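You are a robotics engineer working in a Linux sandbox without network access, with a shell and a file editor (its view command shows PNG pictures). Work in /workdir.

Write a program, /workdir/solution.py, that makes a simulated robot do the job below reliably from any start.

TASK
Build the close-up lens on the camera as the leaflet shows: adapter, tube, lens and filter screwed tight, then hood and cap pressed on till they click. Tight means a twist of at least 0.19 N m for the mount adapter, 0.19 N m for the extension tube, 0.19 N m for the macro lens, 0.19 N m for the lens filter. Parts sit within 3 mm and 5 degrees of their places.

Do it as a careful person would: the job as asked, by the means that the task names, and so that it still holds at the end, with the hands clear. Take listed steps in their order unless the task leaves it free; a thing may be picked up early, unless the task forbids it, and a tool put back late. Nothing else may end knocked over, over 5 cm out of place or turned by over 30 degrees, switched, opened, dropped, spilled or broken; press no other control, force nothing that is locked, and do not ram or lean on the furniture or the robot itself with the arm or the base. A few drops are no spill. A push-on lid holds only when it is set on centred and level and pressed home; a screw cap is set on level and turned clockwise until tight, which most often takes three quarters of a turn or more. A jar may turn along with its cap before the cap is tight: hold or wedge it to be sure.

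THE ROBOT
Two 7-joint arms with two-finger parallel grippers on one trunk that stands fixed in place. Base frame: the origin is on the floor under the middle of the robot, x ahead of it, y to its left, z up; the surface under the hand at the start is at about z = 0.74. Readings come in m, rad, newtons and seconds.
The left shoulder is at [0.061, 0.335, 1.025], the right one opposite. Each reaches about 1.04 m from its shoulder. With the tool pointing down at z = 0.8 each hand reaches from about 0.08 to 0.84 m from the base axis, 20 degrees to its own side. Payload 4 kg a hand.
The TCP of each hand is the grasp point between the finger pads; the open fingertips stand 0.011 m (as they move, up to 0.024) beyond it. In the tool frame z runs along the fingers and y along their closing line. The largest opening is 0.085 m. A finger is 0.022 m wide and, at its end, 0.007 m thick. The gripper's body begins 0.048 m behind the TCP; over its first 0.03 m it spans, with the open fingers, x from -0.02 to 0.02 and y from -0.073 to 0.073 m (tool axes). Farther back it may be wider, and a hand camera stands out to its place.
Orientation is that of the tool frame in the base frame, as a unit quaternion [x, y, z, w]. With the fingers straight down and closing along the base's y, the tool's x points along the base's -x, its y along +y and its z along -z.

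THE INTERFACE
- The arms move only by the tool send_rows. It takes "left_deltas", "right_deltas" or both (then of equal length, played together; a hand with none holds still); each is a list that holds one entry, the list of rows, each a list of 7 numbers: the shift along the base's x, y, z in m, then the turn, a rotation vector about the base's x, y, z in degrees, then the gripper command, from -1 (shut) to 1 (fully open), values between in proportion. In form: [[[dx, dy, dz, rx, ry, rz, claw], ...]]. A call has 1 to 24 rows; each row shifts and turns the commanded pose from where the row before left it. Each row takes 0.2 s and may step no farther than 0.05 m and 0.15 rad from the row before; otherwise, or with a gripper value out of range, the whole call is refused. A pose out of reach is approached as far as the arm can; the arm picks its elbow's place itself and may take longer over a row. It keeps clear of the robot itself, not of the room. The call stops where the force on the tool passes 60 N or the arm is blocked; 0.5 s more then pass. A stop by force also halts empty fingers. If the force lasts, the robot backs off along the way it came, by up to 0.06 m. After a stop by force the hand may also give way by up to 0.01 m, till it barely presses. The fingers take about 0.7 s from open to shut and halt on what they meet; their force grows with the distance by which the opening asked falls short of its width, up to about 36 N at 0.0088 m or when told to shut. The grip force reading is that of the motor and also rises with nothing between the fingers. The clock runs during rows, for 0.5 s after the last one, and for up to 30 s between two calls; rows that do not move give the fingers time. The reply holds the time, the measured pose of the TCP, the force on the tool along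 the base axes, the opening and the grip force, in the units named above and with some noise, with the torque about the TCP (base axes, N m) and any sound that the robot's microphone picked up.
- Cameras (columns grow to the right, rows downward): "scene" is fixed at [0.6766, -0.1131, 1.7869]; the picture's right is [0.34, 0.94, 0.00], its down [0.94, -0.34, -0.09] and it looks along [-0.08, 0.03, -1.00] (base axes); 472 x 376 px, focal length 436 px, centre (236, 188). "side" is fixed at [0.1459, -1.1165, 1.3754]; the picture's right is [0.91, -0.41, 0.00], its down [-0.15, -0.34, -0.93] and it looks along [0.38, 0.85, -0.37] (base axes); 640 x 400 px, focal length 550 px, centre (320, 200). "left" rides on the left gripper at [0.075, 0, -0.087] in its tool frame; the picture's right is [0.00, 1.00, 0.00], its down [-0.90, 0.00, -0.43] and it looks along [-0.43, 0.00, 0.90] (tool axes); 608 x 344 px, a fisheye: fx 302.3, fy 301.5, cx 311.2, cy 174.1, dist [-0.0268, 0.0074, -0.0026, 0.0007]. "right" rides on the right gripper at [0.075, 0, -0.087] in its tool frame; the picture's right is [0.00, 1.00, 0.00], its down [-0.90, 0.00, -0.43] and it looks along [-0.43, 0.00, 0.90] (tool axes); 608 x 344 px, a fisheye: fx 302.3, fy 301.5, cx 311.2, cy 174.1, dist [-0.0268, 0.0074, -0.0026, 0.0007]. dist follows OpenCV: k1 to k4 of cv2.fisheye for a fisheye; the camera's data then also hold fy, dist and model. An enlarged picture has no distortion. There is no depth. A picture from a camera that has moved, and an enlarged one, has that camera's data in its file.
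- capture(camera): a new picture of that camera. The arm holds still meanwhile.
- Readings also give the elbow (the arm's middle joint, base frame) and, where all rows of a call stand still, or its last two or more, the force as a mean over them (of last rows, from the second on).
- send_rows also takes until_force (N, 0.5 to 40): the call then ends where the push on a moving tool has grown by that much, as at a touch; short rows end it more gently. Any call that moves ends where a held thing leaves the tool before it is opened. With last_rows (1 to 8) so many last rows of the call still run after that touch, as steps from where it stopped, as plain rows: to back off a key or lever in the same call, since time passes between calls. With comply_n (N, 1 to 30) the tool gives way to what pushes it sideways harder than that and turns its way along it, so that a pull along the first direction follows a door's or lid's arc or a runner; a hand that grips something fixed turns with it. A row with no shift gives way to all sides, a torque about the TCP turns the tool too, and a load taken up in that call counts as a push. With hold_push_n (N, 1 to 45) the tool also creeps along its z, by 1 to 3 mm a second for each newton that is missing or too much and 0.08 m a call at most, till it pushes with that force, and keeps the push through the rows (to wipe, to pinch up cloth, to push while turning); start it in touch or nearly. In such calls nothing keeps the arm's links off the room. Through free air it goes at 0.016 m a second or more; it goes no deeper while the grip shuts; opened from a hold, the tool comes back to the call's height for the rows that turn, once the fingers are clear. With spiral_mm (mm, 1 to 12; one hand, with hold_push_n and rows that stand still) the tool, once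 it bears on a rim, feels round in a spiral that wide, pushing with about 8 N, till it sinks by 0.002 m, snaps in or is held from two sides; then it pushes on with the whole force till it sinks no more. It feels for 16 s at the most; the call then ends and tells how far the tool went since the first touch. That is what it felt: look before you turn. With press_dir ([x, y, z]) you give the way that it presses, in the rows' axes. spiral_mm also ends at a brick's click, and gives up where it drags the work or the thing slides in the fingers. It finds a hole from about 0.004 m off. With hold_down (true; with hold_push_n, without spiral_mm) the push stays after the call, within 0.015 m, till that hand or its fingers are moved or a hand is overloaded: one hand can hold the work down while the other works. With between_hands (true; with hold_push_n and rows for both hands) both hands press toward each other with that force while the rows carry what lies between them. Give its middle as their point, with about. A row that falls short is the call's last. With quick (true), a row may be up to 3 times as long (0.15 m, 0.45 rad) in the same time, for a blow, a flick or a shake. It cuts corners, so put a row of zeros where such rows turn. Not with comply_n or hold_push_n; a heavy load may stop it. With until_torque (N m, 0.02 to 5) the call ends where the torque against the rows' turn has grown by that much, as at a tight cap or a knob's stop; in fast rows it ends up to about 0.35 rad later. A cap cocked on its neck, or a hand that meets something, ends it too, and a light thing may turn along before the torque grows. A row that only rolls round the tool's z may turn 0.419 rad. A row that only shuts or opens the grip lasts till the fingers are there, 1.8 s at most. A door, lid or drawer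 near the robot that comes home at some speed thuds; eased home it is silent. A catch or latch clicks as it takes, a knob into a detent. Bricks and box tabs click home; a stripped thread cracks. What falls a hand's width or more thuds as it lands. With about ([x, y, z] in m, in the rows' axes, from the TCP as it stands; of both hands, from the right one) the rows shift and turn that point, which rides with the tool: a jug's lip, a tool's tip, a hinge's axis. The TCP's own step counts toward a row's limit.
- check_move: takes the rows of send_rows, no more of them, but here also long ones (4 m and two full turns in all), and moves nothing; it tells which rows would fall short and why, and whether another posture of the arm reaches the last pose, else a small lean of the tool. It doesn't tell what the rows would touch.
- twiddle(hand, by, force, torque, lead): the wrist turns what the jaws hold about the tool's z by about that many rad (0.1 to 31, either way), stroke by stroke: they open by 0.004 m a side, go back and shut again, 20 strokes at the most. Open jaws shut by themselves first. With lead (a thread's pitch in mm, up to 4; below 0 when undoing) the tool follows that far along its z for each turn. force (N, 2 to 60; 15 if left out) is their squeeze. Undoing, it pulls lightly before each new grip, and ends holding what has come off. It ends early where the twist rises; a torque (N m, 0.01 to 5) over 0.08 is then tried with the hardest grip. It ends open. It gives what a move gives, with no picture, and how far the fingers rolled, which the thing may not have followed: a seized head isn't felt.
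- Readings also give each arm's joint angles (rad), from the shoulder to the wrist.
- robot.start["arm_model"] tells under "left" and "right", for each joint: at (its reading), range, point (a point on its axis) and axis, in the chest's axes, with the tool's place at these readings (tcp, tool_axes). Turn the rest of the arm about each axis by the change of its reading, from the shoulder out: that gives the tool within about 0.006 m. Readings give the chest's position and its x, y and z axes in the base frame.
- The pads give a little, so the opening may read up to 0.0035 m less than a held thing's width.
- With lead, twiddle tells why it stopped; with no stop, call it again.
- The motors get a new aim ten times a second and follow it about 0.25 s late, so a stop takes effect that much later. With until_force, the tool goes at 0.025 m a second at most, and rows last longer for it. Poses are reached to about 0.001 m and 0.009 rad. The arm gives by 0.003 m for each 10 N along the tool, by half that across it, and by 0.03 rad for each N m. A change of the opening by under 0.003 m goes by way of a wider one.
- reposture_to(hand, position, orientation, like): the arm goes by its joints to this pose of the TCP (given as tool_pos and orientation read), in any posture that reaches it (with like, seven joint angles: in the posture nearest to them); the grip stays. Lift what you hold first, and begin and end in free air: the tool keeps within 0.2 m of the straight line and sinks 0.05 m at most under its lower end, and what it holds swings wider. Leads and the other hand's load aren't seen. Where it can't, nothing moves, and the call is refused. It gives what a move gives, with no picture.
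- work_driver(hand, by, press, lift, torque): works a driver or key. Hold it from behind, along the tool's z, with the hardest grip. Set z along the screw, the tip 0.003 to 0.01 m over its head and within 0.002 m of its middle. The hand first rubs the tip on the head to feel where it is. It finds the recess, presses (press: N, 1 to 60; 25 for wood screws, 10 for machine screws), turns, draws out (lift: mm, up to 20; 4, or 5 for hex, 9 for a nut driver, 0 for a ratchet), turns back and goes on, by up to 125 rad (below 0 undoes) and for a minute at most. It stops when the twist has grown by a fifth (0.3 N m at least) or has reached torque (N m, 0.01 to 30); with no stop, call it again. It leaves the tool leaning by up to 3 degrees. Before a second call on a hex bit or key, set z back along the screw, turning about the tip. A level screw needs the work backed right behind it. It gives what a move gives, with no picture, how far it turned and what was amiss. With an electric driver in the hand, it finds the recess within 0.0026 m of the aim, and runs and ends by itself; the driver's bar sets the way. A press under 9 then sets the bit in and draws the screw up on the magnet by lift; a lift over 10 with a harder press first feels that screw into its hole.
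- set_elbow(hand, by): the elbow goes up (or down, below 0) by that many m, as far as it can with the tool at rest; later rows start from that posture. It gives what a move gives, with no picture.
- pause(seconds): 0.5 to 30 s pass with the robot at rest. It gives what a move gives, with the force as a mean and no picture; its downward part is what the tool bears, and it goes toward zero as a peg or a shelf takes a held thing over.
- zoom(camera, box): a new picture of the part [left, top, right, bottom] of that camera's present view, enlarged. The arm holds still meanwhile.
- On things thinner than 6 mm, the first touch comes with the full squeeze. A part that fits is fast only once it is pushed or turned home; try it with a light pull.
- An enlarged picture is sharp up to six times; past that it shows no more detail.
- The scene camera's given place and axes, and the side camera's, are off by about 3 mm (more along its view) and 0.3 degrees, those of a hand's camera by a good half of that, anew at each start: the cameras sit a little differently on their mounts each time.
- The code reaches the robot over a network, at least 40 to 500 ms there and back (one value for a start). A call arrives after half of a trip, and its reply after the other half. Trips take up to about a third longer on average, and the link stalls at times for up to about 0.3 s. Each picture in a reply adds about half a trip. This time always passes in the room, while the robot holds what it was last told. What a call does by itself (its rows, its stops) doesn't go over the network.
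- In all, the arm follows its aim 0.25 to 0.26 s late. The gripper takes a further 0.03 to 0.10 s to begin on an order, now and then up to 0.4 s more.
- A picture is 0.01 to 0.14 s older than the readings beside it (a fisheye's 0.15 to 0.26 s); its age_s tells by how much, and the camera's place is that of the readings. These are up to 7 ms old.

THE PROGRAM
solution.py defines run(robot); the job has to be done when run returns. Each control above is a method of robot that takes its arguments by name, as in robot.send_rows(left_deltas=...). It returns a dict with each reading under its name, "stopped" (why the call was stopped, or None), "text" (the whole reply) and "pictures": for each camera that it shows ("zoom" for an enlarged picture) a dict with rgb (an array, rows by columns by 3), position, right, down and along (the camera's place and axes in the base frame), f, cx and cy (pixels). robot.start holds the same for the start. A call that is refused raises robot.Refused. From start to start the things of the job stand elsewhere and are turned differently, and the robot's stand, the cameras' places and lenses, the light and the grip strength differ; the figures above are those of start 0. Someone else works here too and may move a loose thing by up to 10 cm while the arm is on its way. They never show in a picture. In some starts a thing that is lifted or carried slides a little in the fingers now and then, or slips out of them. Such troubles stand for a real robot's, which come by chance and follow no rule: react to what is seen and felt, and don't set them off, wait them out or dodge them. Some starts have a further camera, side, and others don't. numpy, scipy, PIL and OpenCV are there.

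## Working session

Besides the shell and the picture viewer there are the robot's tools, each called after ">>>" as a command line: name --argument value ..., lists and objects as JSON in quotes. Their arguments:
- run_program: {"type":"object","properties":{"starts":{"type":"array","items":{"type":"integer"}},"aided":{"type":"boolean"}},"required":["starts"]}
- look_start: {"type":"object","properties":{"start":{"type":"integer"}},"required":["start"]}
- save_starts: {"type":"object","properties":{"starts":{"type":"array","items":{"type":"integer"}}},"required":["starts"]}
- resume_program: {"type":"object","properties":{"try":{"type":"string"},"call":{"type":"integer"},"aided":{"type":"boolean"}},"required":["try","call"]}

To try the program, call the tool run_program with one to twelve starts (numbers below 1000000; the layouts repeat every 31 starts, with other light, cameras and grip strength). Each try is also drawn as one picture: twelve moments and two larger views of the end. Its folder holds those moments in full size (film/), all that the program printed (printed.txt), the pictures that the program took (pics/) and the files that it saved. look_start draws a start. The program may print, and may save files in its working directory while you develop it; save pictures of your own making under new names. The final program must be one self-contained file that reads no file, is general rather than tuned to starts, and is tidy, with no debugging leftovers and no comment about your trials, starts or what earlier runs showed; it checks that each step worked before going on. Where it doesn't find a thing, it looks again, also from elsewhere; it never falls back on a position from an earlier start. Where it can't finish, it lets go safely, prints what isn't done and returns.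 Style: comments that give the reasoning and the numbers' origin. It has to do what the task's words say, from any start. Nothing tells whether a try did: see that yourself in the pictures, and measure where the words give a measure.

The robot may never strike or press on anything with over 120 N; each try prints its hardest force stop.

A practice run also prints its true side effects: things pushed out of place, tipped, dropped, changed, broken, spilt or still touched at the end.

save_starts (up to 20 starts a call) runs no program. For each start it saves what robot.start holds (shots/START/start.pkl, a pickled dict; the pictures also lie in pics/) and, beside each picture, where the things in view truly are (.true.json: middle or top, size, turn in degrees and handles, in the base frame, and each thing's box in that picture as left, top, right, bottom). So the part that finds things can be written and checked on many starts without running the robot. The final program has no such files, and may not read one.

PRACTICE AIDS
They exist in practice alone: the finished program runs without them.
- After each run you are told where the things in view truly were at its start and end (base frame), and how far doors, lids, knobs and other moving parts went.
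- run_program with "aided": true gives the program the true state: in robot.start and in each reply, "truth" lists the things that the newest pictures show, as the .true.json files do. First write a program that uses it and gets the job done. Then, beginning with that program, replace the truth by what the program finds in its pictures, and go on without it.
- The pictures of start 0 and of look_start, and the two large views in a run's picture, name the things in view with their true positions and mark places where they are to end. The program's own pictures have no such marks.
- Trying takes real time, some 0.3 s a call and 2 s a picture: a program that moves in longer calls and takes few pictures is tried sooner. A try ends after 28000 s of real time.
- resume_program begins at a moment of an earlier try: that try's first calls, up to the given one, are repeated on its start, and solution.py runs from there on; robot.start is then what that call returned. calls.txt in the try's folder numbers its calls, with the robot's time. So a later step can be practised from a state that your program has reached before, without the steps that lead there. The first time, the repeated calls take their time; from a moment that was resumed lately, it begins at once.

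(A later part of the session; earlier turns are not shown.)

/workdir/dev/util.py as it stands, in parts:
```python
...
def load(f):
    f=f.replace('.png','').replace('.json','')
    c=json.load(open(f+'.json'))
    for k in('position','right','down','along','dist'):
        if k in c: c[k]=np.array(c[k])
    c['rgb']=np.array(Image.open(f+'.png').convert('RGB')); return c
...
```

```bash
cd /workdir && cat dev/exp_012.py; cat dev/dv.py dev/data.py; ls runs | head -100
```

```text
import numpy as np, cv2, pickle, time, os
from scipy.spatial.transform import Rotation as Rot
np.set_printoptions(precision=4,suppress=True,linewidth=200)
DOWN=Rot.from_quat([0,1,0,0])
def down(yaw): return Rot.from_euler('z',yaw,degrees=True)*DOWN
def project(c,P):
    d=np.atleast_2d(P)-c['position']
    x,y,z=d@c['right'],d@c['down'],d@c['along']
    if c.get('model')=='fisheye':
        r=np.hypot(x,y)+1e-12; th=np.arctan2(r,z); k=c['dist']
        td=th*(1+k[0]*th**2+k[1]*th**4+k[2]*th**6+k[3]*th**8)
        return np.stack([c['cx']+c['f']*td*x/r,c['cy']+c['fy']*td*y/r],-1)
    return np.stack([c['cx']+c['f']*x/z,c['cy']+c.get('fy',c['f'])*y/z],-1)
class Arm:
    def __init__(s,robot,name):
        s.robot=robot; s.name=name; s.last=robot.start
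        s.sync(); s.claw=1.0
    def sync(s):
        s.p=np.array(s.last[s.name+'_tool_pos']); s.R=Rot.from_quat(s.last[s.name+'_orientation'])
    def g(s,k): return np.array(s.last[s.name+'_'+k])
    def rows(s,rows,**kw):
        s.last=s.robot.send_rows(**{s.name+'_deltas':[[list(map(float,r)) for r in rows]]},**kw)
        s.sync()
        return s.last
    def go(s,p=None,R=None,claw=None,step=0.04,rstep=0.14,still=0,**kw):
        p=s.p if p is None else np.array(p); R=s.R if R is None else R
        if claw is not None: s.claw=claw
        while True:
            d=p-s.p; rv=(R*s.R.inv()).as_rotvec()
            n=int(max(1,np.ceil(np.linalg.norm(d)/step),np.ceil(np.linalg.norm(rv)/rstep)))
            m=min(n,24-still)
            r=s.rows([[*(d/n),*np.degrees(rv/n),s.claw]]*m+[[0,0,0,0,0,0,s.claw]]*still,**kw)
            if m==n or r['stopped']: return r
    def say(s,tag=''):
        print(tag,'t',s.last['time'],'p',s.p,'tilt',np.round(np.degrees(np.arccos(min(1,-s.R.apply([0,0,1])[2]))),2),'yaw',np.round((s.R*DOWN.inv()).as_euler('zyx',degrees=True)[0],1),'F',s.g('force'),'M',s.g('moment'),'w',s.g('grip_width'),'gf',s.g('gripper_force'),'j7',s.g('joint angles')[6],'stop',s.last['stopped'])
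def truth(r):
    t=r['truth']
    if isinstance(t,dict): t=t['things']
    return {x['name']:x for x in t}
def zoom_on(robot,cam,ref,P,half):
    u,v=project(ref,P)[0]
    H,W=ref['rgb'].shape[:2]
    hh=half*H/W
    box=[max(0,u-half),max(0,v-hh),min(W,u+half),min(H,v+hh)]
    return robot.zoom(camera=cam,box=[int(round(b)) for b in box])
def extra(r): return [l for l in r['text'].split('\n') if not l.startswith(('left_','right_','chest','time'))]
def tr(r,n):
    t=truth(r).get(n); return t and (t['centre'],t['yaw'],t['tilt'],t['foot_top_z'])
SH={'left':np.array([.06,.33,1.0247]),'right':np.array([.06,-.33,1.0247])}
NAMES=['mount adapter','extension tube','macro lens','lens filter','lens hood','hood cap']
H=dict(zip(NAMES,(.019,.033,.063,.013,.031,.014)))
D=[]
def keep(r,tag,A=None):
    for k,p in r['pictures'].items():
        p=dict(p); p['rgb']=cv2.imencode('.png',p['rgb'])[1]
        D.append(dict(tag=tag,pic=p,truth=r['truth'],hand=A and A.name,p=A and A.p,q=A and A.R.as_quat(),w=A and A.g('grip_width')))
    return r
def snap(robot,A,tag,box=[191,64,431,304]): return keep(robot.zoom(camera=A.name,box=box),tag,A)
def see(robot,A,n):
    for cam in (A.name,'scene','side'):
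        r=robot.capture(camera=cam)
        if n in truth(r): return truth(r)[n]
def RX(d): return Rot.from_euler('x',d,degrees=True)
def RY(d): return Rot.from_euler('y',d,degrees=True)
def lean_to(A,c,deg,yaw=None):
    d=c[:2]-SH[A.name][:2]; az=np.arctan2(d[1],d[0])
    return Rot.from_rotvec(np.radians(deg)*np.array([np.sin(az),-np.cos(az),0]))*down(np.degrees(az) if yaw is None else yaw)
def pick(robot,A,n,s,R,d=0.0,lift=True):
    z=R.apply([0,0,1])
    for k in range(3):
        t=see(robot,A,n); c=np.array(t['centre']); p=np.array([c[0],c[1],t['foot_top_z'][0]+s])+(d-0.020)*z
        if A.p[2]<0.87: A.go([A.p[0],A.p[1],0.88])
        A.go([p[0]-0.06*z[0],p[1]-0.06*z[1],0.88],R,claw=0.75); A.go(p-0.06*z,R,step=0.025,still=2); snap(robot,A,'hover:'+n,A and [191,44,431,284])
        if np.linalg.norm(np.array(see(robot,A,n)['centre'])-c)>0.003: continue
        r=A.go(p,R,step=0.01,until_force=5,still=2)
        c2=np.array(truth(snap(robot,A,'at:'+n))[n]['centre'])
        if np.linalg.norm(c2-c)<0.003: break
        print('moved',c,c2)
    A.rows([[0,0,0,0,0,0,-1]]); A.claw=-1; A.say('shut '+n)
    if lift: A.go([A.p[0],A.p[1],0.87],still=2); snap(robot,A,'held:'+n); A.say('lifted')
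    return p
def both(robot,L,R,pl,Rl,pr,Rr):
    n=1
    for A,p,Q in((L,pl,Rl),(R,pr,Rr)): n=max(n,int(np.ceil(np.linalg.norm(p-A.p)/0.045)),int(np.ceil((Q*A.R.inv()).magnitude()/0.14)))
    rows={A.name+'_deltas':[[[*map(float,(p-A.p)/n),*map(float,np.degrees((Q*A.R.inv()).as_rotvec())/n),A.claw]]*n+[[0,0,0,0,0,0,A.claw]]] for A,p,Q in((L,np.array(pl),Rl),(R,np.array(pr),Rr))}
    L.last=R.last=robot.send_rows(**rows); L.sync(); R.sync()
def park(robot,L,R): both(robot,L,R,[0.35,0.45,1.08],down(30),[0.35,-0.45,1.08],down(-30))
def survey(robot,T,L,R):
    park(robot,L,R); r=keep(robot.capture(camera='scene'),'scene'); b=np.array(T['lens parts board']['centre'])
    for dx,dy in((0,-.2),(0,.2),(-.2,-.15),(-.2,.15)): keep(zoom_on(robot,'scene',r['pictures']['scene'],b+[dx,dy,0],110),'scenezoom')
    for x in (0.48,0.62):
        both(robot,L,R,[x,0.19,1.08],DOWN,[x,-0.19,1.08],DOWN)
        for A in(L,R): keep(robot.zoom(camera=A.name,box=[121,0,501,344]),'survey',A)
    park(robot,L,R)
def calib(robot,T,L,R):
    m=np.array(T['lens parts board']['centre'])+[-.003,.001,.035]
    for A,sg in((L,1),(R,-1)):
        for yaw,back,extra_ in((0,.09,0),(0,.03,20),(90,.03,0),(180,.03,0),(180,.09,20),(90,.09,0)):
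            for lean in range(0,30,2):
                Q=lean_to(A,m,lean,sg*yaw); z=Q.apply([0,0,1]); p=m-back*z
                if np.linalg.norm(p-0.3095*z-SH[A.name])<0.715: break
            Q=lean_to(A,m,max(lean,extra_),sg*yaw); z=Q.apply([0,0,1]); p=m-(back+.015)*z
            A.go(p,Q,still=2); snap(robot,A,'calib',[191,44,431,284]); A.say('calib')
        A.go(A.p+[-.05,0,.05]); park(robot,L,R)
def handle(robot,T,L,R):
    n=NAMES[0]; L.go([0.35,0.4,1.05]); pick(robot,R,n,0.008,DOWN,lift=False); p0=R.p.copy()
    for d in([0,0,.03],[.04,0,.002],[0,-.04,.002],[0,.04,.002]):
        R.go(p0+d,step=0.002,until_force=5); R.say('pull %s'%d); t=truth(snap(robot,R,'pull')); print('   ',t[n],t.get('lens parts board'))
        if not R.last['stopped']: break
        R.go(p0,step=0.005)
    R.rows([[0,0,0,0,0,0,0.7]]); R.claw=.7; R.go(R.p+[0,0,.08])
    calib(robot,T,L,R)
def clicks(robot,T,L,R):
    L.go([0.35,0.4,1.05])
    for n,base,s,d in(('lens hood','lens filter',0.02,0.008),('hood cap','lens hood',0.0095,0.003)):
        c=np.array(T[n]['centre']); Q=lean_to(R,c,14); R.go([0.68,-0.18,0.95],Q); z=Q.apply([0,0,1])
        pick(robot,R,n,s,Q,d); t=see(robot,R,base); top=np.array([*t['centre'][:2],t['foot_top_z'][1]])
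        p=top+[0,0,s]+(d-.02)*z
        R.go([p[0],p[1],0.87],Q); R.go(p+[0,0,.004],Q,step=.015,still=2); snap(robot,R,'over:'+n); R.say('over'); print(p)
        r=R.rows([[0,0,-0.002,0,0,0,-1]]*8,until_force=3); R.say('touch'); print('   ',extra(r)[1:],tr(r,n),tr(r,base))
        r=R.rows([[0,0,0,0,0,0,0.75]]); R.claw=.75; R.go(R.p-.03*z,still=2); r=snap(robot,R,'seated:'+n); print('released',tr(r,n),tr(r,base))
        ztop=truth(r)[n]['foot_top_z'][1]
        R.go([*top[:2],ztop+.03],DOWN,claw=0.08 if n=='lens hood' else -0.3,still=4); R.say('above'); snap(robot,R,'above:'+n)
        r=R.rows([[0,0,-0.002,0,0,0,R.claw]]*10,until_force=3); R.say('touch'); print('   ',tr(r,n))
        for f in (5,8,11,14,17,20,24,28,33,38):
            r=R.rows([[0,0,0,0,0,0,R.claw]]*4,hold_push_n=f); R.say('press%d'%f); print('    ',extra(r)[1:],tr(r,n),tr(r,base))
            if r.get('heard'): break
        R.go(R.p+[0,0,.03]); R.go(claw=.75,still=4); r=snap(robot,R,'pressed:'+n); print(tr(r,n),tr(r,base)); R.go([R.p[0],R.p[1],.9])
def flip(robot,T,L,R,n,spot):
    c=np.array(T[n]['centre']); A,B,sg=(L,R,1) if c[1]>0 else (R,L,-1)
    for lean in range(0,30,2):
        Q=lean_to(A,c,lean); z=Q.apply([0,0,1])
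        if np.linalg.norm(c-0.33*z-SH[A.name])<0.715: break
    if lean or T[n]['tilt']: return
    s=max(.007,H[n]-.02); pick(robot,A,n,s,down(sg*90) if 0 else DOWN)
    Qa=RX(-sg*90)*down(sg*90); Qb=RX(sg*90)*down(0); c=np.array([.45,0,.97]); za=Qa.apply([0,0,1])
    pa=c+(H[n]/2-s-.02)*za; pb=c-(H[n]/2-max(.002,H[n]-.025)-.02)*za
    A.go([.45,sg*.1,.97],down(sg*60)); A.go(pa,Qa,still=2); A.say('offer'); print(A.g('joint angles'))
    B.go(pb+.08*za,Qb,claw=.75,still=2); B.say('ready'); print(B.g('joint angles')); r=snap(robot,B,'offer:'+n,[191,44,431,284]); print(tr(r,n),c)
    B.go(pb,Qb,step=.01,until_force=5,still=2); B.say('around'); print(pb,extra(B.last)); r=snap(robot,B,'around:'+n); robot.capture(camera='scene')
    if A.g('grip_width')>.04:
        B.rows([[0,0,0,0,0,0,-1]]); B.claw=-1; B.say('took'); A.last=B.last; A.say('giver')
    A.rows([[0,0,0,0,0,0,.75]]); A.claw=.75; A.go(A.p-.1*za,step=.02); A.say('left it'); B.go(still=2); r=snap(robot,B,'heldflipped:'+n); print(tr(r,n))
    A.go([.35,sg*.45,1.08],down(sg*30))
    B.go([*spot,.9],DOWN); z=.74+max(.002,H[n]-.025)+.02; B.go([*spot,z+.006],DOWN,step=.03); r=B.rows([[0,0,-.002,0,0,0,-1]]*8,until_force=3); B.say('put')
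    B.rows([[0,0,0,0,0,0,.75]]); B.claw=.75; B.go(still=2); r=snap(robot,B,'flipped_at:'+n); print(tr(r,n))
    B.go(B.p+[0,0,.06],still=2); snap(robot,B,'flipped:'+n,[191,44,431,284]); B.go(R=down(-sg*80),still=2); snap(robot,B,'flipped:'+n,[191,44,431,284])
    B.go(B.p+[0,0,.05]); park(robot,L,R); return True
def flips(names):
    def f(robot,T,L,R):
        park(robot,L,R); b=T['lens parts board']['centre']; k=0
        for n in names:
            if flip(robot,T,L,R,n,[b[0]-.21,(-.12,0.,.12)[k]]): k+=1
            if k==2: break
        survey(robot,T,L,R)
    return f
def lays(names):
    def f(robot,T,L,R):
        park(robot,L,R); b=T['lens parts board']['centre']
        for k,n in enumerate(names):
            c=np.array(T[n]['centre']); A,sg=(L,1) if c[1]>0 else (R,-1)
            Q=RY(-45)*down(sg*180); A.go([.5,sg*.25,1.0],down(sg*90)); A.go([c[0]-.1,c[1],.98],Q); s=H[n]/2+.004
            pick(robot,A,n,s,Q,.006)
            W=Rot.from_euler('z',sg*90,degrees=True)*RY(90); Q2=W*Q; z=Q2.apply([0,0,1]); spot=np.array([b[0]-.22+.0*k,(.08,-.08)[k]*sg,.74+.028])
            A.go([.45,sg*.15,.95],down(sg*200)); p=spot+(.006-.02)*z; A.go(p+[0,0,.08],Q2); A.say('above'); print(A.g('joint angles'))
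            A.go(p+[0,0,.006],Q2,step=.03); r=A.rows([[0,0,-.002,0,0,0,-1]]*8,until_force=3); A.say('laid'); print(tr(r,n))
            A.rows([[0,0,0,0,0,0,.75]]); A.claw=.75; A.go(still=2); r=snap(robot,A,'lying_at:'+n); print(tr(r,n))
            A.go(A.p-.06*z,still=2); r=snap(robot,A,'lying:'+n,[191,44,431,284]); print(tr(r,n)); r=robot.pause(seconds=3); print(see(robot,A,n))
            A.go(A.p+[0,0,.1]); A.go([.45,sg*.2,1.0],down(sg*180)); A.go(R=down(sg*90)); park(robot,L,R)
        survey(robot,T,L,R)
    return f
def calsur(robot,T,L,R): survey(robot,T,L,R); calib(robot,T,L,R)
def run(robot):
    import sys,traceback
    sys.stdout=open('log.txt','w',buffering=1)
    T=truth(robot.start)
    for k in('scene','side'):
        if len(T)<8 and k in robot.start['pictures']: T.update(truth(robot.capture(camera=k)))
    L=Arm(robot,'left'); R=Arm(robot,'right')
    b=np.array(T['lens parts board']['centre']); a=(np.array(T['mount adapter']['centre'])-b)[:2]*1000
    a_,t_,l_,f_,h_,c_=NAMES
    modes={(41,-293):handle,(46,-294):handle,(-108,-70):clicks,(-80,158):flips([a_,c_]),(49,-186):flips([t_,f_,c_]),(-28,-240):flips([h_,c_,a_]),(-155,-97):flips([l_,h_]),(139,-126):flips([t_,l_]),
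       (21,168):lays([l_]),(-99,-101):flips([f_,a_]),(-150,-162):calsur,(0,-239):calsur,(144,-81):lays([l_,h_])}
    mode=modes[min(modes,key=lambda k:np.linalg.norm(a-k))]
    try: mode(robot,T,L,R)
    except Exception: traceback.print_exc(file=sys.stdout)
    pickle.dump(dict(T=T,D=D),open('data.pkl','wb'))
import sys,time; sys.path.insert(0,'/workdir/dev')
from data import *; from sol import *; import sol
np.set_printoptions(precision=3,suppress=True,linewidth=200)
Pose.__repr__=lambda s:'(%.1f %.1f %.1f tilt %.1f az %.0f)'%(*(s.middle*1000),s.tilt,np.degrees(np.arctan2(s.axis[1],s.axis[0])))
BY={p.name:p for p in PARTS}
def pic(e):
    p=Picture(e['pic'])
    if e.get('hand'):
        R=Rotation.from_quat(e['q']).as_matrix()
        for b in gripper_blocks(float(e.get('w') or 0.085))[:9]: p.hide(e['p']+b.reshape(-1,3)@R.T)
    return p
def bright(rgb,g=0.5):
    x=rgb.astype(np.float32); return (255*np.clip(x/max(np.percentile(x,97),1),0,1)**g).astype(np.uint8)
def draw(part,pose,p,pixel=0.0002,size=400,txt=''):
    d=pose.middle-p.eye; A=frame(unit(d),np.linalg.inv(p.matrix)[:,0]); f=length(d)/pixel
    Hm=np.array([[f,0,size/2],[0,f,size/2],[0,0,1]])@A@np.linalg.inv(p.matrix)
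    im=bright(np.clip(cv2.warpPerspective(p.rgb*(0.6+0.4*p.usable[...,None]),Hm,(size,size),flags=cv2.INTER_CUBIC),0,255))
    P,_=part.edges(pose,p.eye)
    for u,v in cv2.perspectiveTransform(p.project(P)[None],Hm)[0]: cv2.circle(im,(int(u*16),int(v*16)),16,(0,255,0),-1,cv2.LINE_AA,4)
    cv2.putText(im,txt,(3,14),0,.45,(255,0,255),1,cv2.LINE_AA)
    return im
BA=pickle.load(open('/workdir/dev/ba.pkl','rb'))
def cpic(path,e):
    k=(path,e['hand'])
    if k in BA['idx']:
        p=e['pic']; x=BA['x'][BA['idx'][k]:][:7]; A=np.array([p['right'],p['down'],p['along']])
        e=dict(e); e['pic']=dict(p,position=p['position']+(x[:3]+np.cross(x[3:6],[0,0,.13]))@A)
    return pic(e)
import pickle,glob,cv2,numpy as np,json
def load_run(path):
    d=pickle.load(open(path,'rb'))
    for e in d['D']:
        p=e['pic']; p['rgb']=cv2.imdecode(p['rgb'],1)
        for k in('position','right','down','along','dist'):
            if k in p and p[k] is not None: p[k]=np.array(p[k],float)
        t=e['truth']; 
        if isinstance(t,dict): t=t['things']
        e['truth']={x['name']:x for x in t}
    return d
RUNS=sorted(glob.glob('/workdir/runs/01[01]_start*/data.pkl'),key=lambda s:int(s.split('start')[1].split('/')[0]))
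def save(im,f='/workdir/m.png'): cv2.imwrite(f,im[...,::-1])
def grid(ims,cols,w):
    ims=[cv2.resize(i,(w,int(i.shape[0]*w/i.shape[1])),interpolation=cv2.INTER_AREA if i.shape[1]>w else cv2.INTER_CUBIC) for i in ims]
    h=max(i.shape[0] for i in ims); rows=(len(ims)+cols-1)//cols
    G=np.zeros((h*rows,w*cols,3),np.uint8)
    for k,i in enumerate(ims): G[h*(k//cols):h*(k//cols)+i.shape[0],w*(k%cols):w*(k%cols+1)]=i
    return G
R12={int(s.split('start')[1].split('/')[0]):s for s in glob.glob('/workdir/runs/012_start*/data.pkl')}
003_start9
004_start0
005_start0
006_start0
007_start0
008_start0
009_start0
009_start31
009_start62
010_start0
010_start12
010_start13
010_start19
010_start2
010_start22
010_start26
010_start3
010_start30
010_start31
010_start62
010_start9
011_start0
011_start1
011_start10
011_start14
011_start17
011_start23
011_start28
011_start31
011_start5
011_start62
011_start7
011_start93
012_start11
012_start14
012_start15
012_start16
012_start21
012_start24
012_start25
012_start29
012_start31
012_start4
012_start6
012_start8
```

```bash
cd /workdir && cat dev/t2.py dev/t3.py; cat dev/layouts.py; python3 - <<'E'
import pickle
d=pickle.load(open('shots/0/start.pkl','rb'))
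for k,v in d.items():
    if k=='pictures':
        print(k,{c:list(p.keys()) for c,p in v.items()})
    elif k=='text': print(k, v[:1500])
    else: print(k,v)
E
```

```text
from dv import *
import multiprocessing as mp
cv2.setNumThreads(1)
TAG=sys.argv[1].split(',')
def one(path):
    d=load_run(path); b=np.array(d['T']['lens parts board']['centre'])[:2]; E=[e for e in d['D'] if e['tag'] in TAG]
    if not E: return None
    site=Site(b,0.); P=[cpic(path,e) for e in E]; T={}
    for e in E: T.update(e['truth'])
    sol.DBG.clear()
    t0=time.time(); G=search(site,PARTS,P,b+[-.3,-.42],b+[.2,.42],.7*MM); G={k:v[0] for k,v in G.items()}; out='%-12s %2.0fs'%(path[14:-9],time.time()-t0)
    for part in PARTS:
        if part.name not in T: continue
        t=T[part.name]; good=lambda g:length(g.middle-t['centre'])<.004 and abs(g.tilt-t['tilt'])<8
        L=[x for x in sol.DBG if x[0] is part]; qg=max([x[3] for x in L if good(x[2])],default=0)
        near=max([x[3] for x in L if not good(x[2]) and length(x[2].middle-t['centre'])<.02],default=0); far=max([x[3] for x in L if length(x[2].middle-t['centre'])>.02],default=0)
        out+=' |%s%3d %s %2d/%2d/%2d'%(part.name.split()[1][:3],t['tilt'],'  ' if part in G and good(G[part]) else '~~' if part in G and length(G[part].middle-t['centre'])<.012 else 'XX',qg*100,near*100,far*100)
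    return path,out,[(x[0].name,x[1].middle,x[1].axis,x[2].middle,x[2].axis,x[3]) for x in sol.DBG]
if __name__=='__main__':
    R={}
    with mp.Pool(2) as pool:
        for r in pool.imap(one,(RUNS+[R12[k] for k in(21,29,16,24,25,15,11)])[int(sys.argv[2]) if len(sys.argv)>2 else 0:]):
            if r: print(r[1],flush=True); R[r[0]]=r[2]
    pickle.dump(R,open('/tmp/search_%s.pkl'%sys.argv[1],'wb'))
from dv import *
import multiprocessing as mp
cv2.setNumThreads(1)
def one(path):
    d=load_run(path); b=np.array(d['T']['lens parts board']['centre'])[:2]; out=[]; seen=set()
    for k,e in enumerate(d['D']):
        tag=e['tag'].split(':')
        if tag[0] not in('close','hover','flipped','lying') or tag[1] not in BY or tag[1] not in e['truth'] or e['tag'] in seen: continue
        seen.add(e['tag'])
        part=BY[tag[1]]; t=e['truth'][part.name]; c=np.array(t['centre']); site=Site(b,0.); p=cpic(path,e); sol.DBG.clear(); t0=time.time()
        if not p.shows(c): continue
        G=search(site,[part],[p],c[:2]-.041,c[:2]+.041,blur=.35*MM); G={k:v[0] for k,v in G.items()}; dt=time.time()-t0
        good=lambda g:length(g.middle-c)<.003 and abs(g.tilt-t['tilt'])<4
        L=list(sol.DBG); qg=max([x[3] for x in L if good(x[2])],default=0); bad=max([x[3] for x in L if not good(x[2])],default=0); sol.DBG.clear()
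        other=0
        if part.colour=='black':
            for o in(TUBE,LENS,HOOD):
                if o is not part: search(site,[o],[p],c[:2]-.041,c[:2]+.041,blur=.35*MM)
            other=max([x[3] for x in sol.DBG if length(x[2].middle-c)<.035],default=0)
        out.append((path,k,part.name,t['tilt'],part in G and good(G[part]),qg,bad,other,dt,G.get(part) and (G[part].middle,G[part].axis),c))
    return out
if __name__=='__main__':
    with mp.Pool(2) as pool: R=sum(pool.map(one,RUNS+list(R12.values()),1),[])
    pickle.dump(R,open('/tmp/t3.pkl','wb'))
    for n in BY:
        L=np.array([r[4:9] for r in R if r[2]==n],float); print(n,len(L),L[:,0].sum(),'good',np.percentile(L[:,1],[0,10,50]),'margin',np.percentile(L[:,1]-L[:,2],[0,10,50]),'other',np.percentile(L[:,3],[50,90,100]),L[:,4].mean())
    for r in R:
        if not r[4]: print(r[0][14:-9],r[1:4],np.array(r[5:8]),r[9] and Pose(*r[9]),r[10])
import json,pickle,glob,numpy as np
def layout(s):
    th={}
    for f in sorted(glob.glob(f'/workdir/shots/{s}/pics/*.true.json')):
        for t in json.load(open(f))['things']: th[t['name']]=t
    return th
if __name__=='__main__':
  for s in list(range(33))+[40]:
    th=layout(s); st=pickle.load(open(f'/workdir/shots/{s}/start.pkl','rb'))
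    b=np.array(th['lens parts board']['centre']); m=b[:2]+[-.003,.001]
    sh=np.array([.06,.33*np.sign(m[1])]); d=np.linalg.norm(m-sh)
    out=[round(float(np.hypot(d,z+.3095-1.0247)),3) for z in(0.82,0.87,0.92,0.96)]
    parts=' '.join('%s(%d,%d,%d)'%(n.split()[-1][:3],(t['centre'][0]-b[0])*1000,(t['centre'][1]-b[1])*1000,t['tilt']) for n,t in th.items() if n.split()[-1] in('adapter','tube','lens','filter','hood','cap'))
    print(s,b[:2],out,parts,st['chest position'])
stopped None
text time: 0.0
left_tool_pos: [0.4514, 0.0877, 1.0285]
left_orientation: [0.0, 1.0, 0.0, 0.0]
left_force: [-0.6, 0.3, 0.0]
left_moment: [0.01, -0.01, 0.0]
left_grip_width: 0.0851
left_gripper_force: 0.0
left_joint angles: [0.222, 0.428, -0.506, 1.428, 0.208, 1.339, 2.405]
left_elbow: [0.2295, 0.2977, 1.4085]
right_tool_pos: [0.47, -0.2729, 1.0477]
right_orientation: [0.0, 1.0, 0.0, 0.0]
right_force: [0.5, 0.2, 1.0]
right_moment: [0.03, 0.01, 0.06]
right_grip_width: 0.0851
right_gripper_force: 0.0
right_joint angles: [-0.66, 0.569, -1.323, 1.522, 0.552, 1.478, 2.466]
right_elbow: [0.23, -0.4758, 1.3837]
chest position: [-0.0001, 0.0001, 1.0247]
chest axes: [[1.0, 0.0004, 0.0], [-0.0004, 1.0, 0.0], [0.0, 0.0, 1.0]]
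time 0.0
left_tool_pos [0.4514, 0.0877, 1.0285]
left_orientation [0.0, 1.0, 0.0, 0.0]
left_force [-0.6, 0.3, 0.0]
left_moment [0.01, -0.01, 0.0]
left_grip_width 0.0851
left_gripper_force 0.0
left_joint angles [0.222, 0.428, -0.506, 1.428, 0.208, 1.339, 2.405]
left_elbow [0.2295, 0.2977, 1.4085]
right_tool_pos [0.47, -0.2729, 1.0477]
right_orientation [0.0, 1.0, 0.0, 0.0]
right_force [0.5, 0.2, 1.0]
right_moment [0.03, 0.01, 0.06]
right_grip_width 0.0851
right_gripper_force 0.0
right_joint angles [-0.66, 0.569, -1.323, 1.522, 0.552, 1.478, 2.466]
right_elbow [0.23, -0.4758, 1.3837]
chest position [-0.0001, 0.0001, 1.0247]
chest axes [[1.0, 0.0004, 0.0], [-0.0004, 1.0, 0.0], [0.0, 0.0, 1.0]]
pictures {'scene': ['position', 'right', 'down', 'along', 'f', 'cx', 'cy', 'age_s', 'rgb'], 'right': ['position', 'right', 'down', 'along', 'f', 'cx', 'cy', 'fy', 'dist', 'model', 'age_s', 'rgb'], 'left': ['position', 'right', 'down', 'along', 'f', 'cx', 'cy', 'fy', 'dist', 'model', 'age_s', 'rgb'], 'side': ['position', 'right', 'down', 'along', 'f', 'cx', 'cy', 'age_s', 'rgb']}
arm_model {'left': {'at': [0.22113, 0.42795, -0.50615, 1.42838, 0.20839, 1.33849, 2.40437], 'range': [[-3.05433, 3.05433], [-2.19911, 2.19911], [-3.05433, 3.05433], [0.03491, 2.53073], [-3.05433, 3.05433], [-2.04204, 2.04204], [-3.05433, 3.05433]], 'point': [[0.06, 0.33, -0.1284], [0.0612, 0.3352, 0.0], [0.1478, 0.3223, 0.1914], [0.229, 0.2983, 0.3841], [0.3752, 0.1572, 0.3374], [0.4515, 0.0878, 0.313], [0.4514, 0.0877, 0.1455]], 'axis': [[0.0, 0.0, -1.0], [0.2194, 0.9756, 0.0], [0.405, -0.091, 0.9098], [0.6222, 0.7566, -0.2012], [0.7207, -0.6539, -0.2303], [0.672, 0.7406, 0.0001], [0.0001, 0.0, -1.0]], 'slides': [False, False, False, False, False, False, False], 'tcp': [0.4514, 0.0877, 0.0035], 'tool_axes': [[-1.0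, -0.0004, -0.0001], [-0.0004, 1.0, 0.0], [0.0001, 0.0, -1.0]]}, 'right': {'at': [-0.65904, 0.5688, -1.32226, 1.5221, 0.55187, 1.47882, 2.46615], 'range': [[-3.05433, 3.05433], [-2.19911, 2.19911], [-3.05433, 3.05433], [0.03491, 2.53073], [-3.05433, 3.05433], [-2.04204, 2.04204], [-3.05433, 3.05433]], 'point': [[0.06, -0.33, -0.1284], [0.0567, -0.3343, 0.0], [0.1424, -0.4087, 0.1773], [0.2288, -0.4736, 0.3579], [0.3876, -0.3394, 0.3422], [0.4699, -0.2733, 0.3325], [0.4699, -0.2732, 0.165]], 'axis': [[0.0, 0.0, 1.0], [0.6123, 0.7906, 0.0], [-0.4258, 0.3298, -0.8426], [-0.4951, 0.6945, 0.522], [-0.7772, -0.6226, 0.0912], [-0.6252, 0.7805, -0.0002], [-0.0006, -0.0003, 1.0]], 'slides': [False, False, False, False, False, False, False], 'tcp': [0.47, -0.2731, 0.023], 'tool_axes': [[-1.0, 0.0001, -0.0006], [0.0001, 1.0, 0.0003], [0.0006, 0.0003, -1.0]]}}
```

View /workdir/start0/pics/000_scene.png

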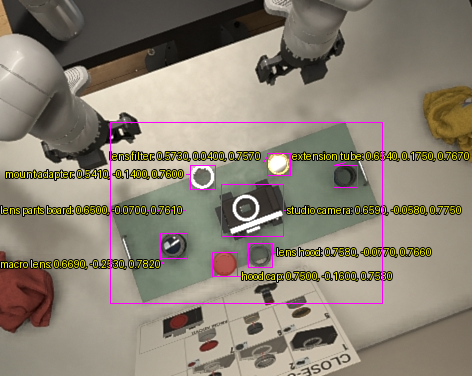

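```bash
cd /workdir && python3 dev/layouts.py | cut -c1-220; ls runs/012_start31 runs/012_start31/film | head -40; cat runs/012_start31/calls.txt | head -20
```

```text
0 [ 0.65 -0.07] [0.651, 0.661, 0.674, 0.687] ada(-108,-70,0) tub(4,245,0) len(19,-183,0) fil(-77,110,0) hoo(107,-6,0) cap(99,-90,0) [-0.0001, 0.0001, 1.0247]
1 [ 0.65 -0.12] [0.633, 0.643, 0.657, 0.67] ada(100,-101,0) tub(-14,-136,0) len(109,45,0) fil(-99,75,0) hoo(-17,228,0) cap(-87,-304,27) [0.0001, -0.0002, 1.0246]
2 [0.6  0.08] [0.601, 0.612, 0.626, 0.641] ada(-148,6,0) tub(114,-84,0) len(-40,-139,0) fil(128,200,23) hoo(132,4,23) cap(114,-182,0) [-0.0, -0.0, 1.0249]
3 [ 0.7  -0.12] [0.679, 0.689, 0.702, 0.714] ada(20,-108,0) tub(-130,269,30) len(146,57,8) fil(-179,84,0) hoo(-2,148,0) cap(21,-237,0) [-0.0001, 0.0, 1.0249]
4 [0.65 0.13] [0.629, 0.639, 0.653, 0.666] ada(41,-293,0) tub(93,172,0) len(-70,-289,0) fil(-77,-120,0) hoo(-86,-1,0) cap(33,-110,0) [0.0001, -0.0, 1.0249]
5 [ 0.6  -0.02] [0.629, 0.64, 0.653, 0.667] ada(-143,165,8) tub(97,274,0) len(47,-155,0) fil(-34,219,0) hoo(140,134,17) cap(-55,-112,0) [0.0, 0.0001, 1.0247]
6 [ 0.6  -0.07] [0.606, 0.617, 0.631, 0.645] ada(-99,-101,0) tub(-139,184,18) len(106,-150,0) fil(42,203,0) hoo(108,-10,0) cap(9,-186,0) [0.0002, -0.0002, 1.0248]
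7 [0.65 0.03] [0.667, 0.677, 0.69, 0.703] ada(-15,-105,0) tub(-136,143,22) len(-106,-69,0) fil(130,3,22) hoo(-98,27,0) cap(70,-172,0) [0.0001, -0.0001, 1.0248]
8 [0.6  0.08] [0.601, 0.612, 0.626, 0.641] ada(46,-294,0) tub(-149,56,0) len(-155,-24,0) fil(-74,201,0) hoo(131,-3,24) cap(85,-178,0) [-0.0001, 0.0001, 1.0247]
9 [ 0.6  -0.12] [0.586, 0.597, 0.612, 0.627] ada(-115,-40,0) tub(-81,314,24) len(175,-51,59) fil(46,118,0) hoo(47,250,0) cap(132,-207,19) [-0.0001, 0.0001, 1.0248]
10 [ 0.65 -0.07] [0.651, 0.661, 0.674, 0.687] ada(-150,-162,0) tub(109,-101,0) len(-100,19,0) fil(-124,274,28) hoo(101,201,0) cap(-112,-78,0) [-0.0, -0.0, 1.0248]
11 [ 0.6  -0.02] [0.629, 0.64, 0.653, 0.667] ada(144,-81,8) tub(-139,63,18) len(-41,-252,0) fil(-124,176,29) hoo(-95,291,0) cap(-57,-122,0) [-0.0, -0.0001, 1.0248]
12 [0.6  0.08] [0.601, 0.612, 0.626, 0.641] ada(-132,-127,20) tub(143,247,9) len(-146,-227,17) fil(-11,188,0) hoo(106,111,0) cap(37,-135,0) [-0.0, 0.0001, 1.0246]
13 [ 0.6  -0.02] [0.629, 0.64, 0.653, 0.667] ada(-130,-209,23) tub(-131,53,28) len(172,48,59) fil(-78,-121,0) hoo(-70,251,0) cap(145,-161,7) [-0.0001, 0.0001, 1.0247]
14 [0.6  0.08] [0.601, 0.612, 0.626, 0.641] ada(49,-186,0) tub(77,262,0) len(-114,-208,0) fil(-53,341,0) hoo(-107,72,0) cap(-101,-84,0) [0.0, 0.0, 1.0249]
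15 [0.65 0.08] [0.646, 0.656, 0.67, 0.683] ada(21,168,0) tub(110,-93,0) len(-25,-225,0) fil(28,249,0) hoo(137,208,19) cap(-145,-40,7) [-0.0001, -0.0, 1.0248]
16 [ 0.65 -0.02] [0.673, 0.682, 0.695, 0.708] ada(-28,-240,0) tub(-135,186,23) len(90,-97,0) fil(74,123,0) hoo(-10,128,0) cap(-96,53,0) [-0.0002, -0.0, 1.0248]
17 [ 0.65 -0.02] [0.673, 0.682, 0.695, 0.708] ada(2,-297,0) tub(-131,141,29) len(77,-150,0) fil(-13,125,0) hoo(150,194,0) cap(-72,-304,27) [-0.0001, -0.0, 1.0247]
18 [ 0.65 -0.07] [0.651, 0.661, 0.674, 0.687] ada(-6,159,0) tub(79,171,0) len(99,-155,0) fil(-191,-205,0) hoo(145,38,8) cap(-153,-82,0) [-0.0001, -0.0, 1.025]
19 [0.6  0.08] [0.601, 0.612, 0.626, 0.641] ada(-132,-190,20) tub(132,8,26) len(159,92,55) fil(64,222,0) hoo(-139,194,17) cap(-5,-223,0) [-0.0001, -0.0002, 1.0249]
20 [0.6  0.08] [0.601, 0.612, 0.626, 0.641] ada(56,-113,0) tub(136,39,21) len(117,-207,0) fil(-111,95,0) hoo(-158,-24,0) cap(139,-71,16) [0.0002, -0.0, 1.0249]
21 [0.6  0.08] [0.601, 0.612, 0.626, 0.641] ada(0,-239,0) tub(133,113,25) len(84,-130,0) fil(-19,187,0) hoo(-67,316,20) cap(-132,-2,19) [0.0001, -0.0, 1.0248]
22 [ 0.6  -0.12] [0.586, 0.597, 0.612, 0.627] ada(-150,-108,0) tub(-70,202,0) len(164,-10,70) fil(2,-190,0) hoo(53,125,0) cap(-93,5,0) [-0.0001, 0.0, 1.0248]
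23 [0.6  0.03] [0.624, 0.634, 0.648, 0.662] ada(111,-1,0) tub(95,235,0) len(85,-213,0) fil(-125,89,28) hoo(17,126,0) cap(-123,-28,29) [0.0001, 0.0001, 1.0248]
24 [ 0.65 -0.02] [0.673, 0.682, 0.695, 0.708] ada(-155,-97,0) tub(140,-39,18) len(-110,0,0) fil(109,75,0) hoo(-96,160,0) cap(-4,-110,0) [0.0001, 0.0, 1.0247]
25 [ 0.65 -0.02] [0.673, 0.682, 0.695, 0.708] ada(139,-126,17) tub(-1,216,0) len(-97,-57,0) fil(-110,86,0) hoo(-87,241,0) cap(-145,-164,7) [0.0003, 0.0001, 1.0245]
26 [0.65 0.13] [0.629, 0.639, 0.653, 0.666] ada(-126,-255,27) tub(132,208,26) len(153,-237,90) fil(-139,149,16) hoo(-99,32,0) cap(-12,-171,0) [0.0002, 0.0, 1.025]
27 [0.65 0.03] [0.667, 0.677, 0.69, 0.703] ada(-144,-92,8) tub(12,243,0) len(107,109,0) fil(105,-40,0) hoo(-118,23,0) cap(-146,-213,7) [-0.0, 0.0001, 1.0249]
28 [ 0.7  -0.12] [0.679, 0.689, 0.702, 0.714] ada(-154,-97,0) tub(-142,41,9) len(31,-244,0) fil(-5,122,0) hoo(-94,280,0) cap(113,-149,0) [0.0001, 0.0001, 1.0248]
29 [0.65 0.03] [0.667, 0.677, 0.69, 0.703] ada(-80,158,0) tub(119,192,0) len(49,-228,0) fil(108,114,0) hoo(111,2,0) cap(-100,47,0) [-0.0002, -0.0, 1.0247]
30 [0.6  0.08] [0.601, 0.612, 0.626, 0.641] ada(125,50,30) tub(80,250,0) len(-4,-253,0) fil(90,-117,0) hoo(-112,60,0) cap(-141,-81,15) [0.0002, 0.0001, 1.0247]
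31 [ 0.65 -0.07] [0.651, 0.661, 0.674, 0.687] ada(-108,-70,0) tub(4,245,0) len(19,-183,0) fil(-77,110,0) hoo(107,-6,0) cap(99,-90,0) [-0.0001, -0.0, 1.0248]
32 [ 0.65 -0.12] [0.633, 0.643, 0.657, 0.67] ada(100,-101,0) tub(-14,-136,0) len(109,45,0) fil(-99,75,0) hoo(-17,228,0) cap(-87,-304,27) [0.0, -0.0001, 1.0248]
40 [ 0.6  -0.12] [0.586, 0.597, 0.612, 0.627] ada(-115,-40,0) tub(-81,313,24) len(174,-51,59) fil(46,117,0) hoo(47,250,0) cap(132,-207,19) [0.0, 0.0001, 1.0248]
runs/012_start31:
calls.txt
data.pkl
film
film.png
log.txt
pics
printed.txt
solution.py

runs/012_start31/film:
00_0s.png
01_12s.png
02_18s.png
03_31s.png
04_37s.png
05_49s.png
06_55s.png
07_69s.png
08_74s.png
09_86s.png
10_91s.png
11_98s.png
1 4.1 s send_rows
2 7.1 s send_rows
3 7.2 s capture
4 9.5 s send_rows
5 11.8 s send_rows
6 11.9 s zoom
7 12.2 s capture
8 15.7 s send_rows
9 15.9 s zoom
10 17.8 s send_rows
11 19.4 s send_rows
12 19.6 s zoom
13 19.9 s capture
14 22.0 s send_rows
15 24.0 s send_rows
16 24.2 s zoom
17 26.3 s send_rows
18 27.5 s send_rows
19 28.8 s send_rows
20 28.9 s zoom
```

```bash
cd /workdir && cat runs/0*/log.txt runs/0*/printed.txt 2>/dev/null | grep -o "stop .*" | sed 's/[0-9.-]\+/N/g' | sort | uniq -c | sort -rn | head -20; grep -h -A1 "^offer\|^ready" runs/012_start*/log.txt | cut -c1-200 | head -24; grep -i -h "rolled\|strokes" runs/00[6-9]*/printed.txt runs/01*/log.txt | cut -c1-400 | head -20
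```

```text
    435 stop None
     45 stop stopped in row N (right hand): the force on the tool changed by as much as was asked; the commanded pose now lies on the row's line, as far along as the tool got
      4 stop stopped in row N (left hand): the force on the tool changed by as much as was asked; the commanded pose now lies on the row's line, as far along as the tool got
      3 stop the twist at the wrist rose to the torque asked for
      3 stop stopped in row N (right hand): the torque grew by the amount asked; the commanded pose is now the measured one
      3 stop stopped in row N (right hand): the held thing left the tool; the commanded pose is now the measured one
      1 stop the jaws are shut, and hold nothing
      1 stop stopped in row N (left hand): the held thing left the tool; the commanded pose is now the measured one
offer t 22.2 p [0.45   0.0159 0.9695] tilt 90.11 yaw 89.9 F [-0.4 -0.1 -0.3] M [ 0.05 -0.01 -0.02] w 0.0497 gf 41.8 j7 2.813 stop None
[-0.613  1.258 -0.965  2.023 -1.194  0.721  2.813]
ready t 26.6 p [ 0.4504 -0.0919  0.9712] tilt 89.84 yaw 0.0 F [ 0.7 -0.2  0.4] M [ 0.02 -0.02  0.  ] w 0.0745 gf 0.1 j7 2.829 stop None
[-0.939  1.854 -1.628  1.991  0.504  0.572  2.829]
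--
offer t 24.6 p [0.4506 0.0155 0.9696] tilt 90.29 yaw 90.1 F [0.  0.3 0.1] M [0.01 0.   0.  ] w 0.0536 gf 42.7 j7 2.632 stop None
[-0.691  1.412 -1.152  2.018 -0.969  0.52   2.632]
ready t 28.1 p [ 0.4497 -0.0905  0.9702] tilt 90.0 yaw -0.1 F [0.2 0.3 0.4] M [0.   0.   0.01] w 0.0743 gf 0.1 j7 2.782 stop None
[-0.937  1.878 -1.646  1.998  0.557  0.576  2.782]
--
offer t 79.0 p [0.4511 0.0222 0.9722] tilt 90.0 yaw 90.0 F [ 0.5  0.4 -0.2] M [ 0.01  0.03 -0.02] w 0.0551 gf 42.2 j7 2.011 stop None
[-0.766  1.623 -1.391  2.018 -0.291  0.335  2.011]
ready t 82.5 p [ 0.4489 -0.0945  0.969 ] tilt 89.92 yaw -0.1 F [1.1 1.1 0.5] M [ 0.   -0.01  0.02] w 0.0742 gf 0.0 j7 2.798 stop None
[-0.948  1.874 -1.641  1.995  0.541  0.586  2.798]
--
offer t 22.6 p [ 0.4495 -0.0321  0.9711] tilt 89.66 yaw -89.9 F [ 0.2  0.3 -2.5] M [-0.07 -0.02  0.02] w 0.0534 gf 28.7 j7 2.531 stop None
[-0.744  1.421 -1.18   2.023 -0.859  0.511  2.531]
ready t 26.2 p [0.4497 0.1091 0.9705] tilt 89.84 yaw -0.0 F [ 0.3 -0.1  0.5] M [ 0.01  0.   -0.02] w 0.0741 gf 0.0 j7 2.808 stop None
[-0.977  1.878 -1.653  1.983  0.525  0.634  2.808]
--
offer t 85.9 p [0.4514 0.0158 0.9715] tilt 90.23 yaw 90.6 F [ 0.8  0.6 -0.4] M [ 0.   -0.01  0.  ] w 0.0541 gf 29.6 j7 2.824 stop None
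[-0.592  1.225 -0.923  2.023 -1.232  0.768  2.824]
ready t 89.5 p [ 0.4479 -0.0911  0.9696] tilt 90.4 yaw -0.2 F [0.3 0.6 0.3] M [ 0.01 -0.02  0.01] w 0.0746 gf 0.0 j7 2.836 stop None
[-0.946  1.861 -1.618  2.007  0.503  0.552  2.836]
    ['fingers rolled: 17.977', 'strokes: 6'] ([0.646, -0.07, 0.801], 99.0, 0, [0.791, 0.81])
    ['fingers rolled: 0.541', 'strokes: 2', 'stopped: the twist at the wrist rose to the torque asked for'] ([0.645, -0.07, 0.801], 54.0, 0, [0.791, 0.81])
    ['fingers rolled: 17.977', 'strokes: 6'] ([0.646, -0.07, 0.822], 135.0, 0, [0.805, 0.838])
    ['fingers rolled: 0.541', 'strokes: 2', 'stopped: the twist at the wrist rose to the torque asked for'] ([0.646, -0.07, 0.822], 89.0, 0, [0.805, 0.838])
    ['fingers rolled: 17.977', 'strokes: 6'] ([0.646, -0.071, 0.865], -30.0, 0, [0.833, 0.896])
    ['fingers rolled: 0.541', 'strokes: 2', 'stopped: the twist at the wrist rose to the torque asked for'] ([0.646, -0.07, 0.865], -75.0, 0, [0.833, 0.896])
    ['fingers rolled: 17.977', 'strokes: 6'] ([0.647, -0.075, 0.916], 90.0, 84, [0.879, 0.952])
    ['fingers rolled: 16.581', 'strokes: 6'] ([0.653, -0.07, 0.916], 35.0, 85, [0.879, 0.952])
    ['fingers rolled: 17.977', 'strokes: 6'] ([0.647, -0.07, 0.801], 101.0, 0, [0.791, 0.81])
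    ['fingers rolled: 0.0', 'strokes: 0', 'stopped: the jaws are shut, and hold nothing'] ([0.545, -0.092, 0.76], 124.0, 180, [0.751, 0.77])
    ['fingers rolled: 17.977', 'strokes: 6'] ([0.646, -0.071, 0.801], 99.0, 0, [0.791, 0.81])
```

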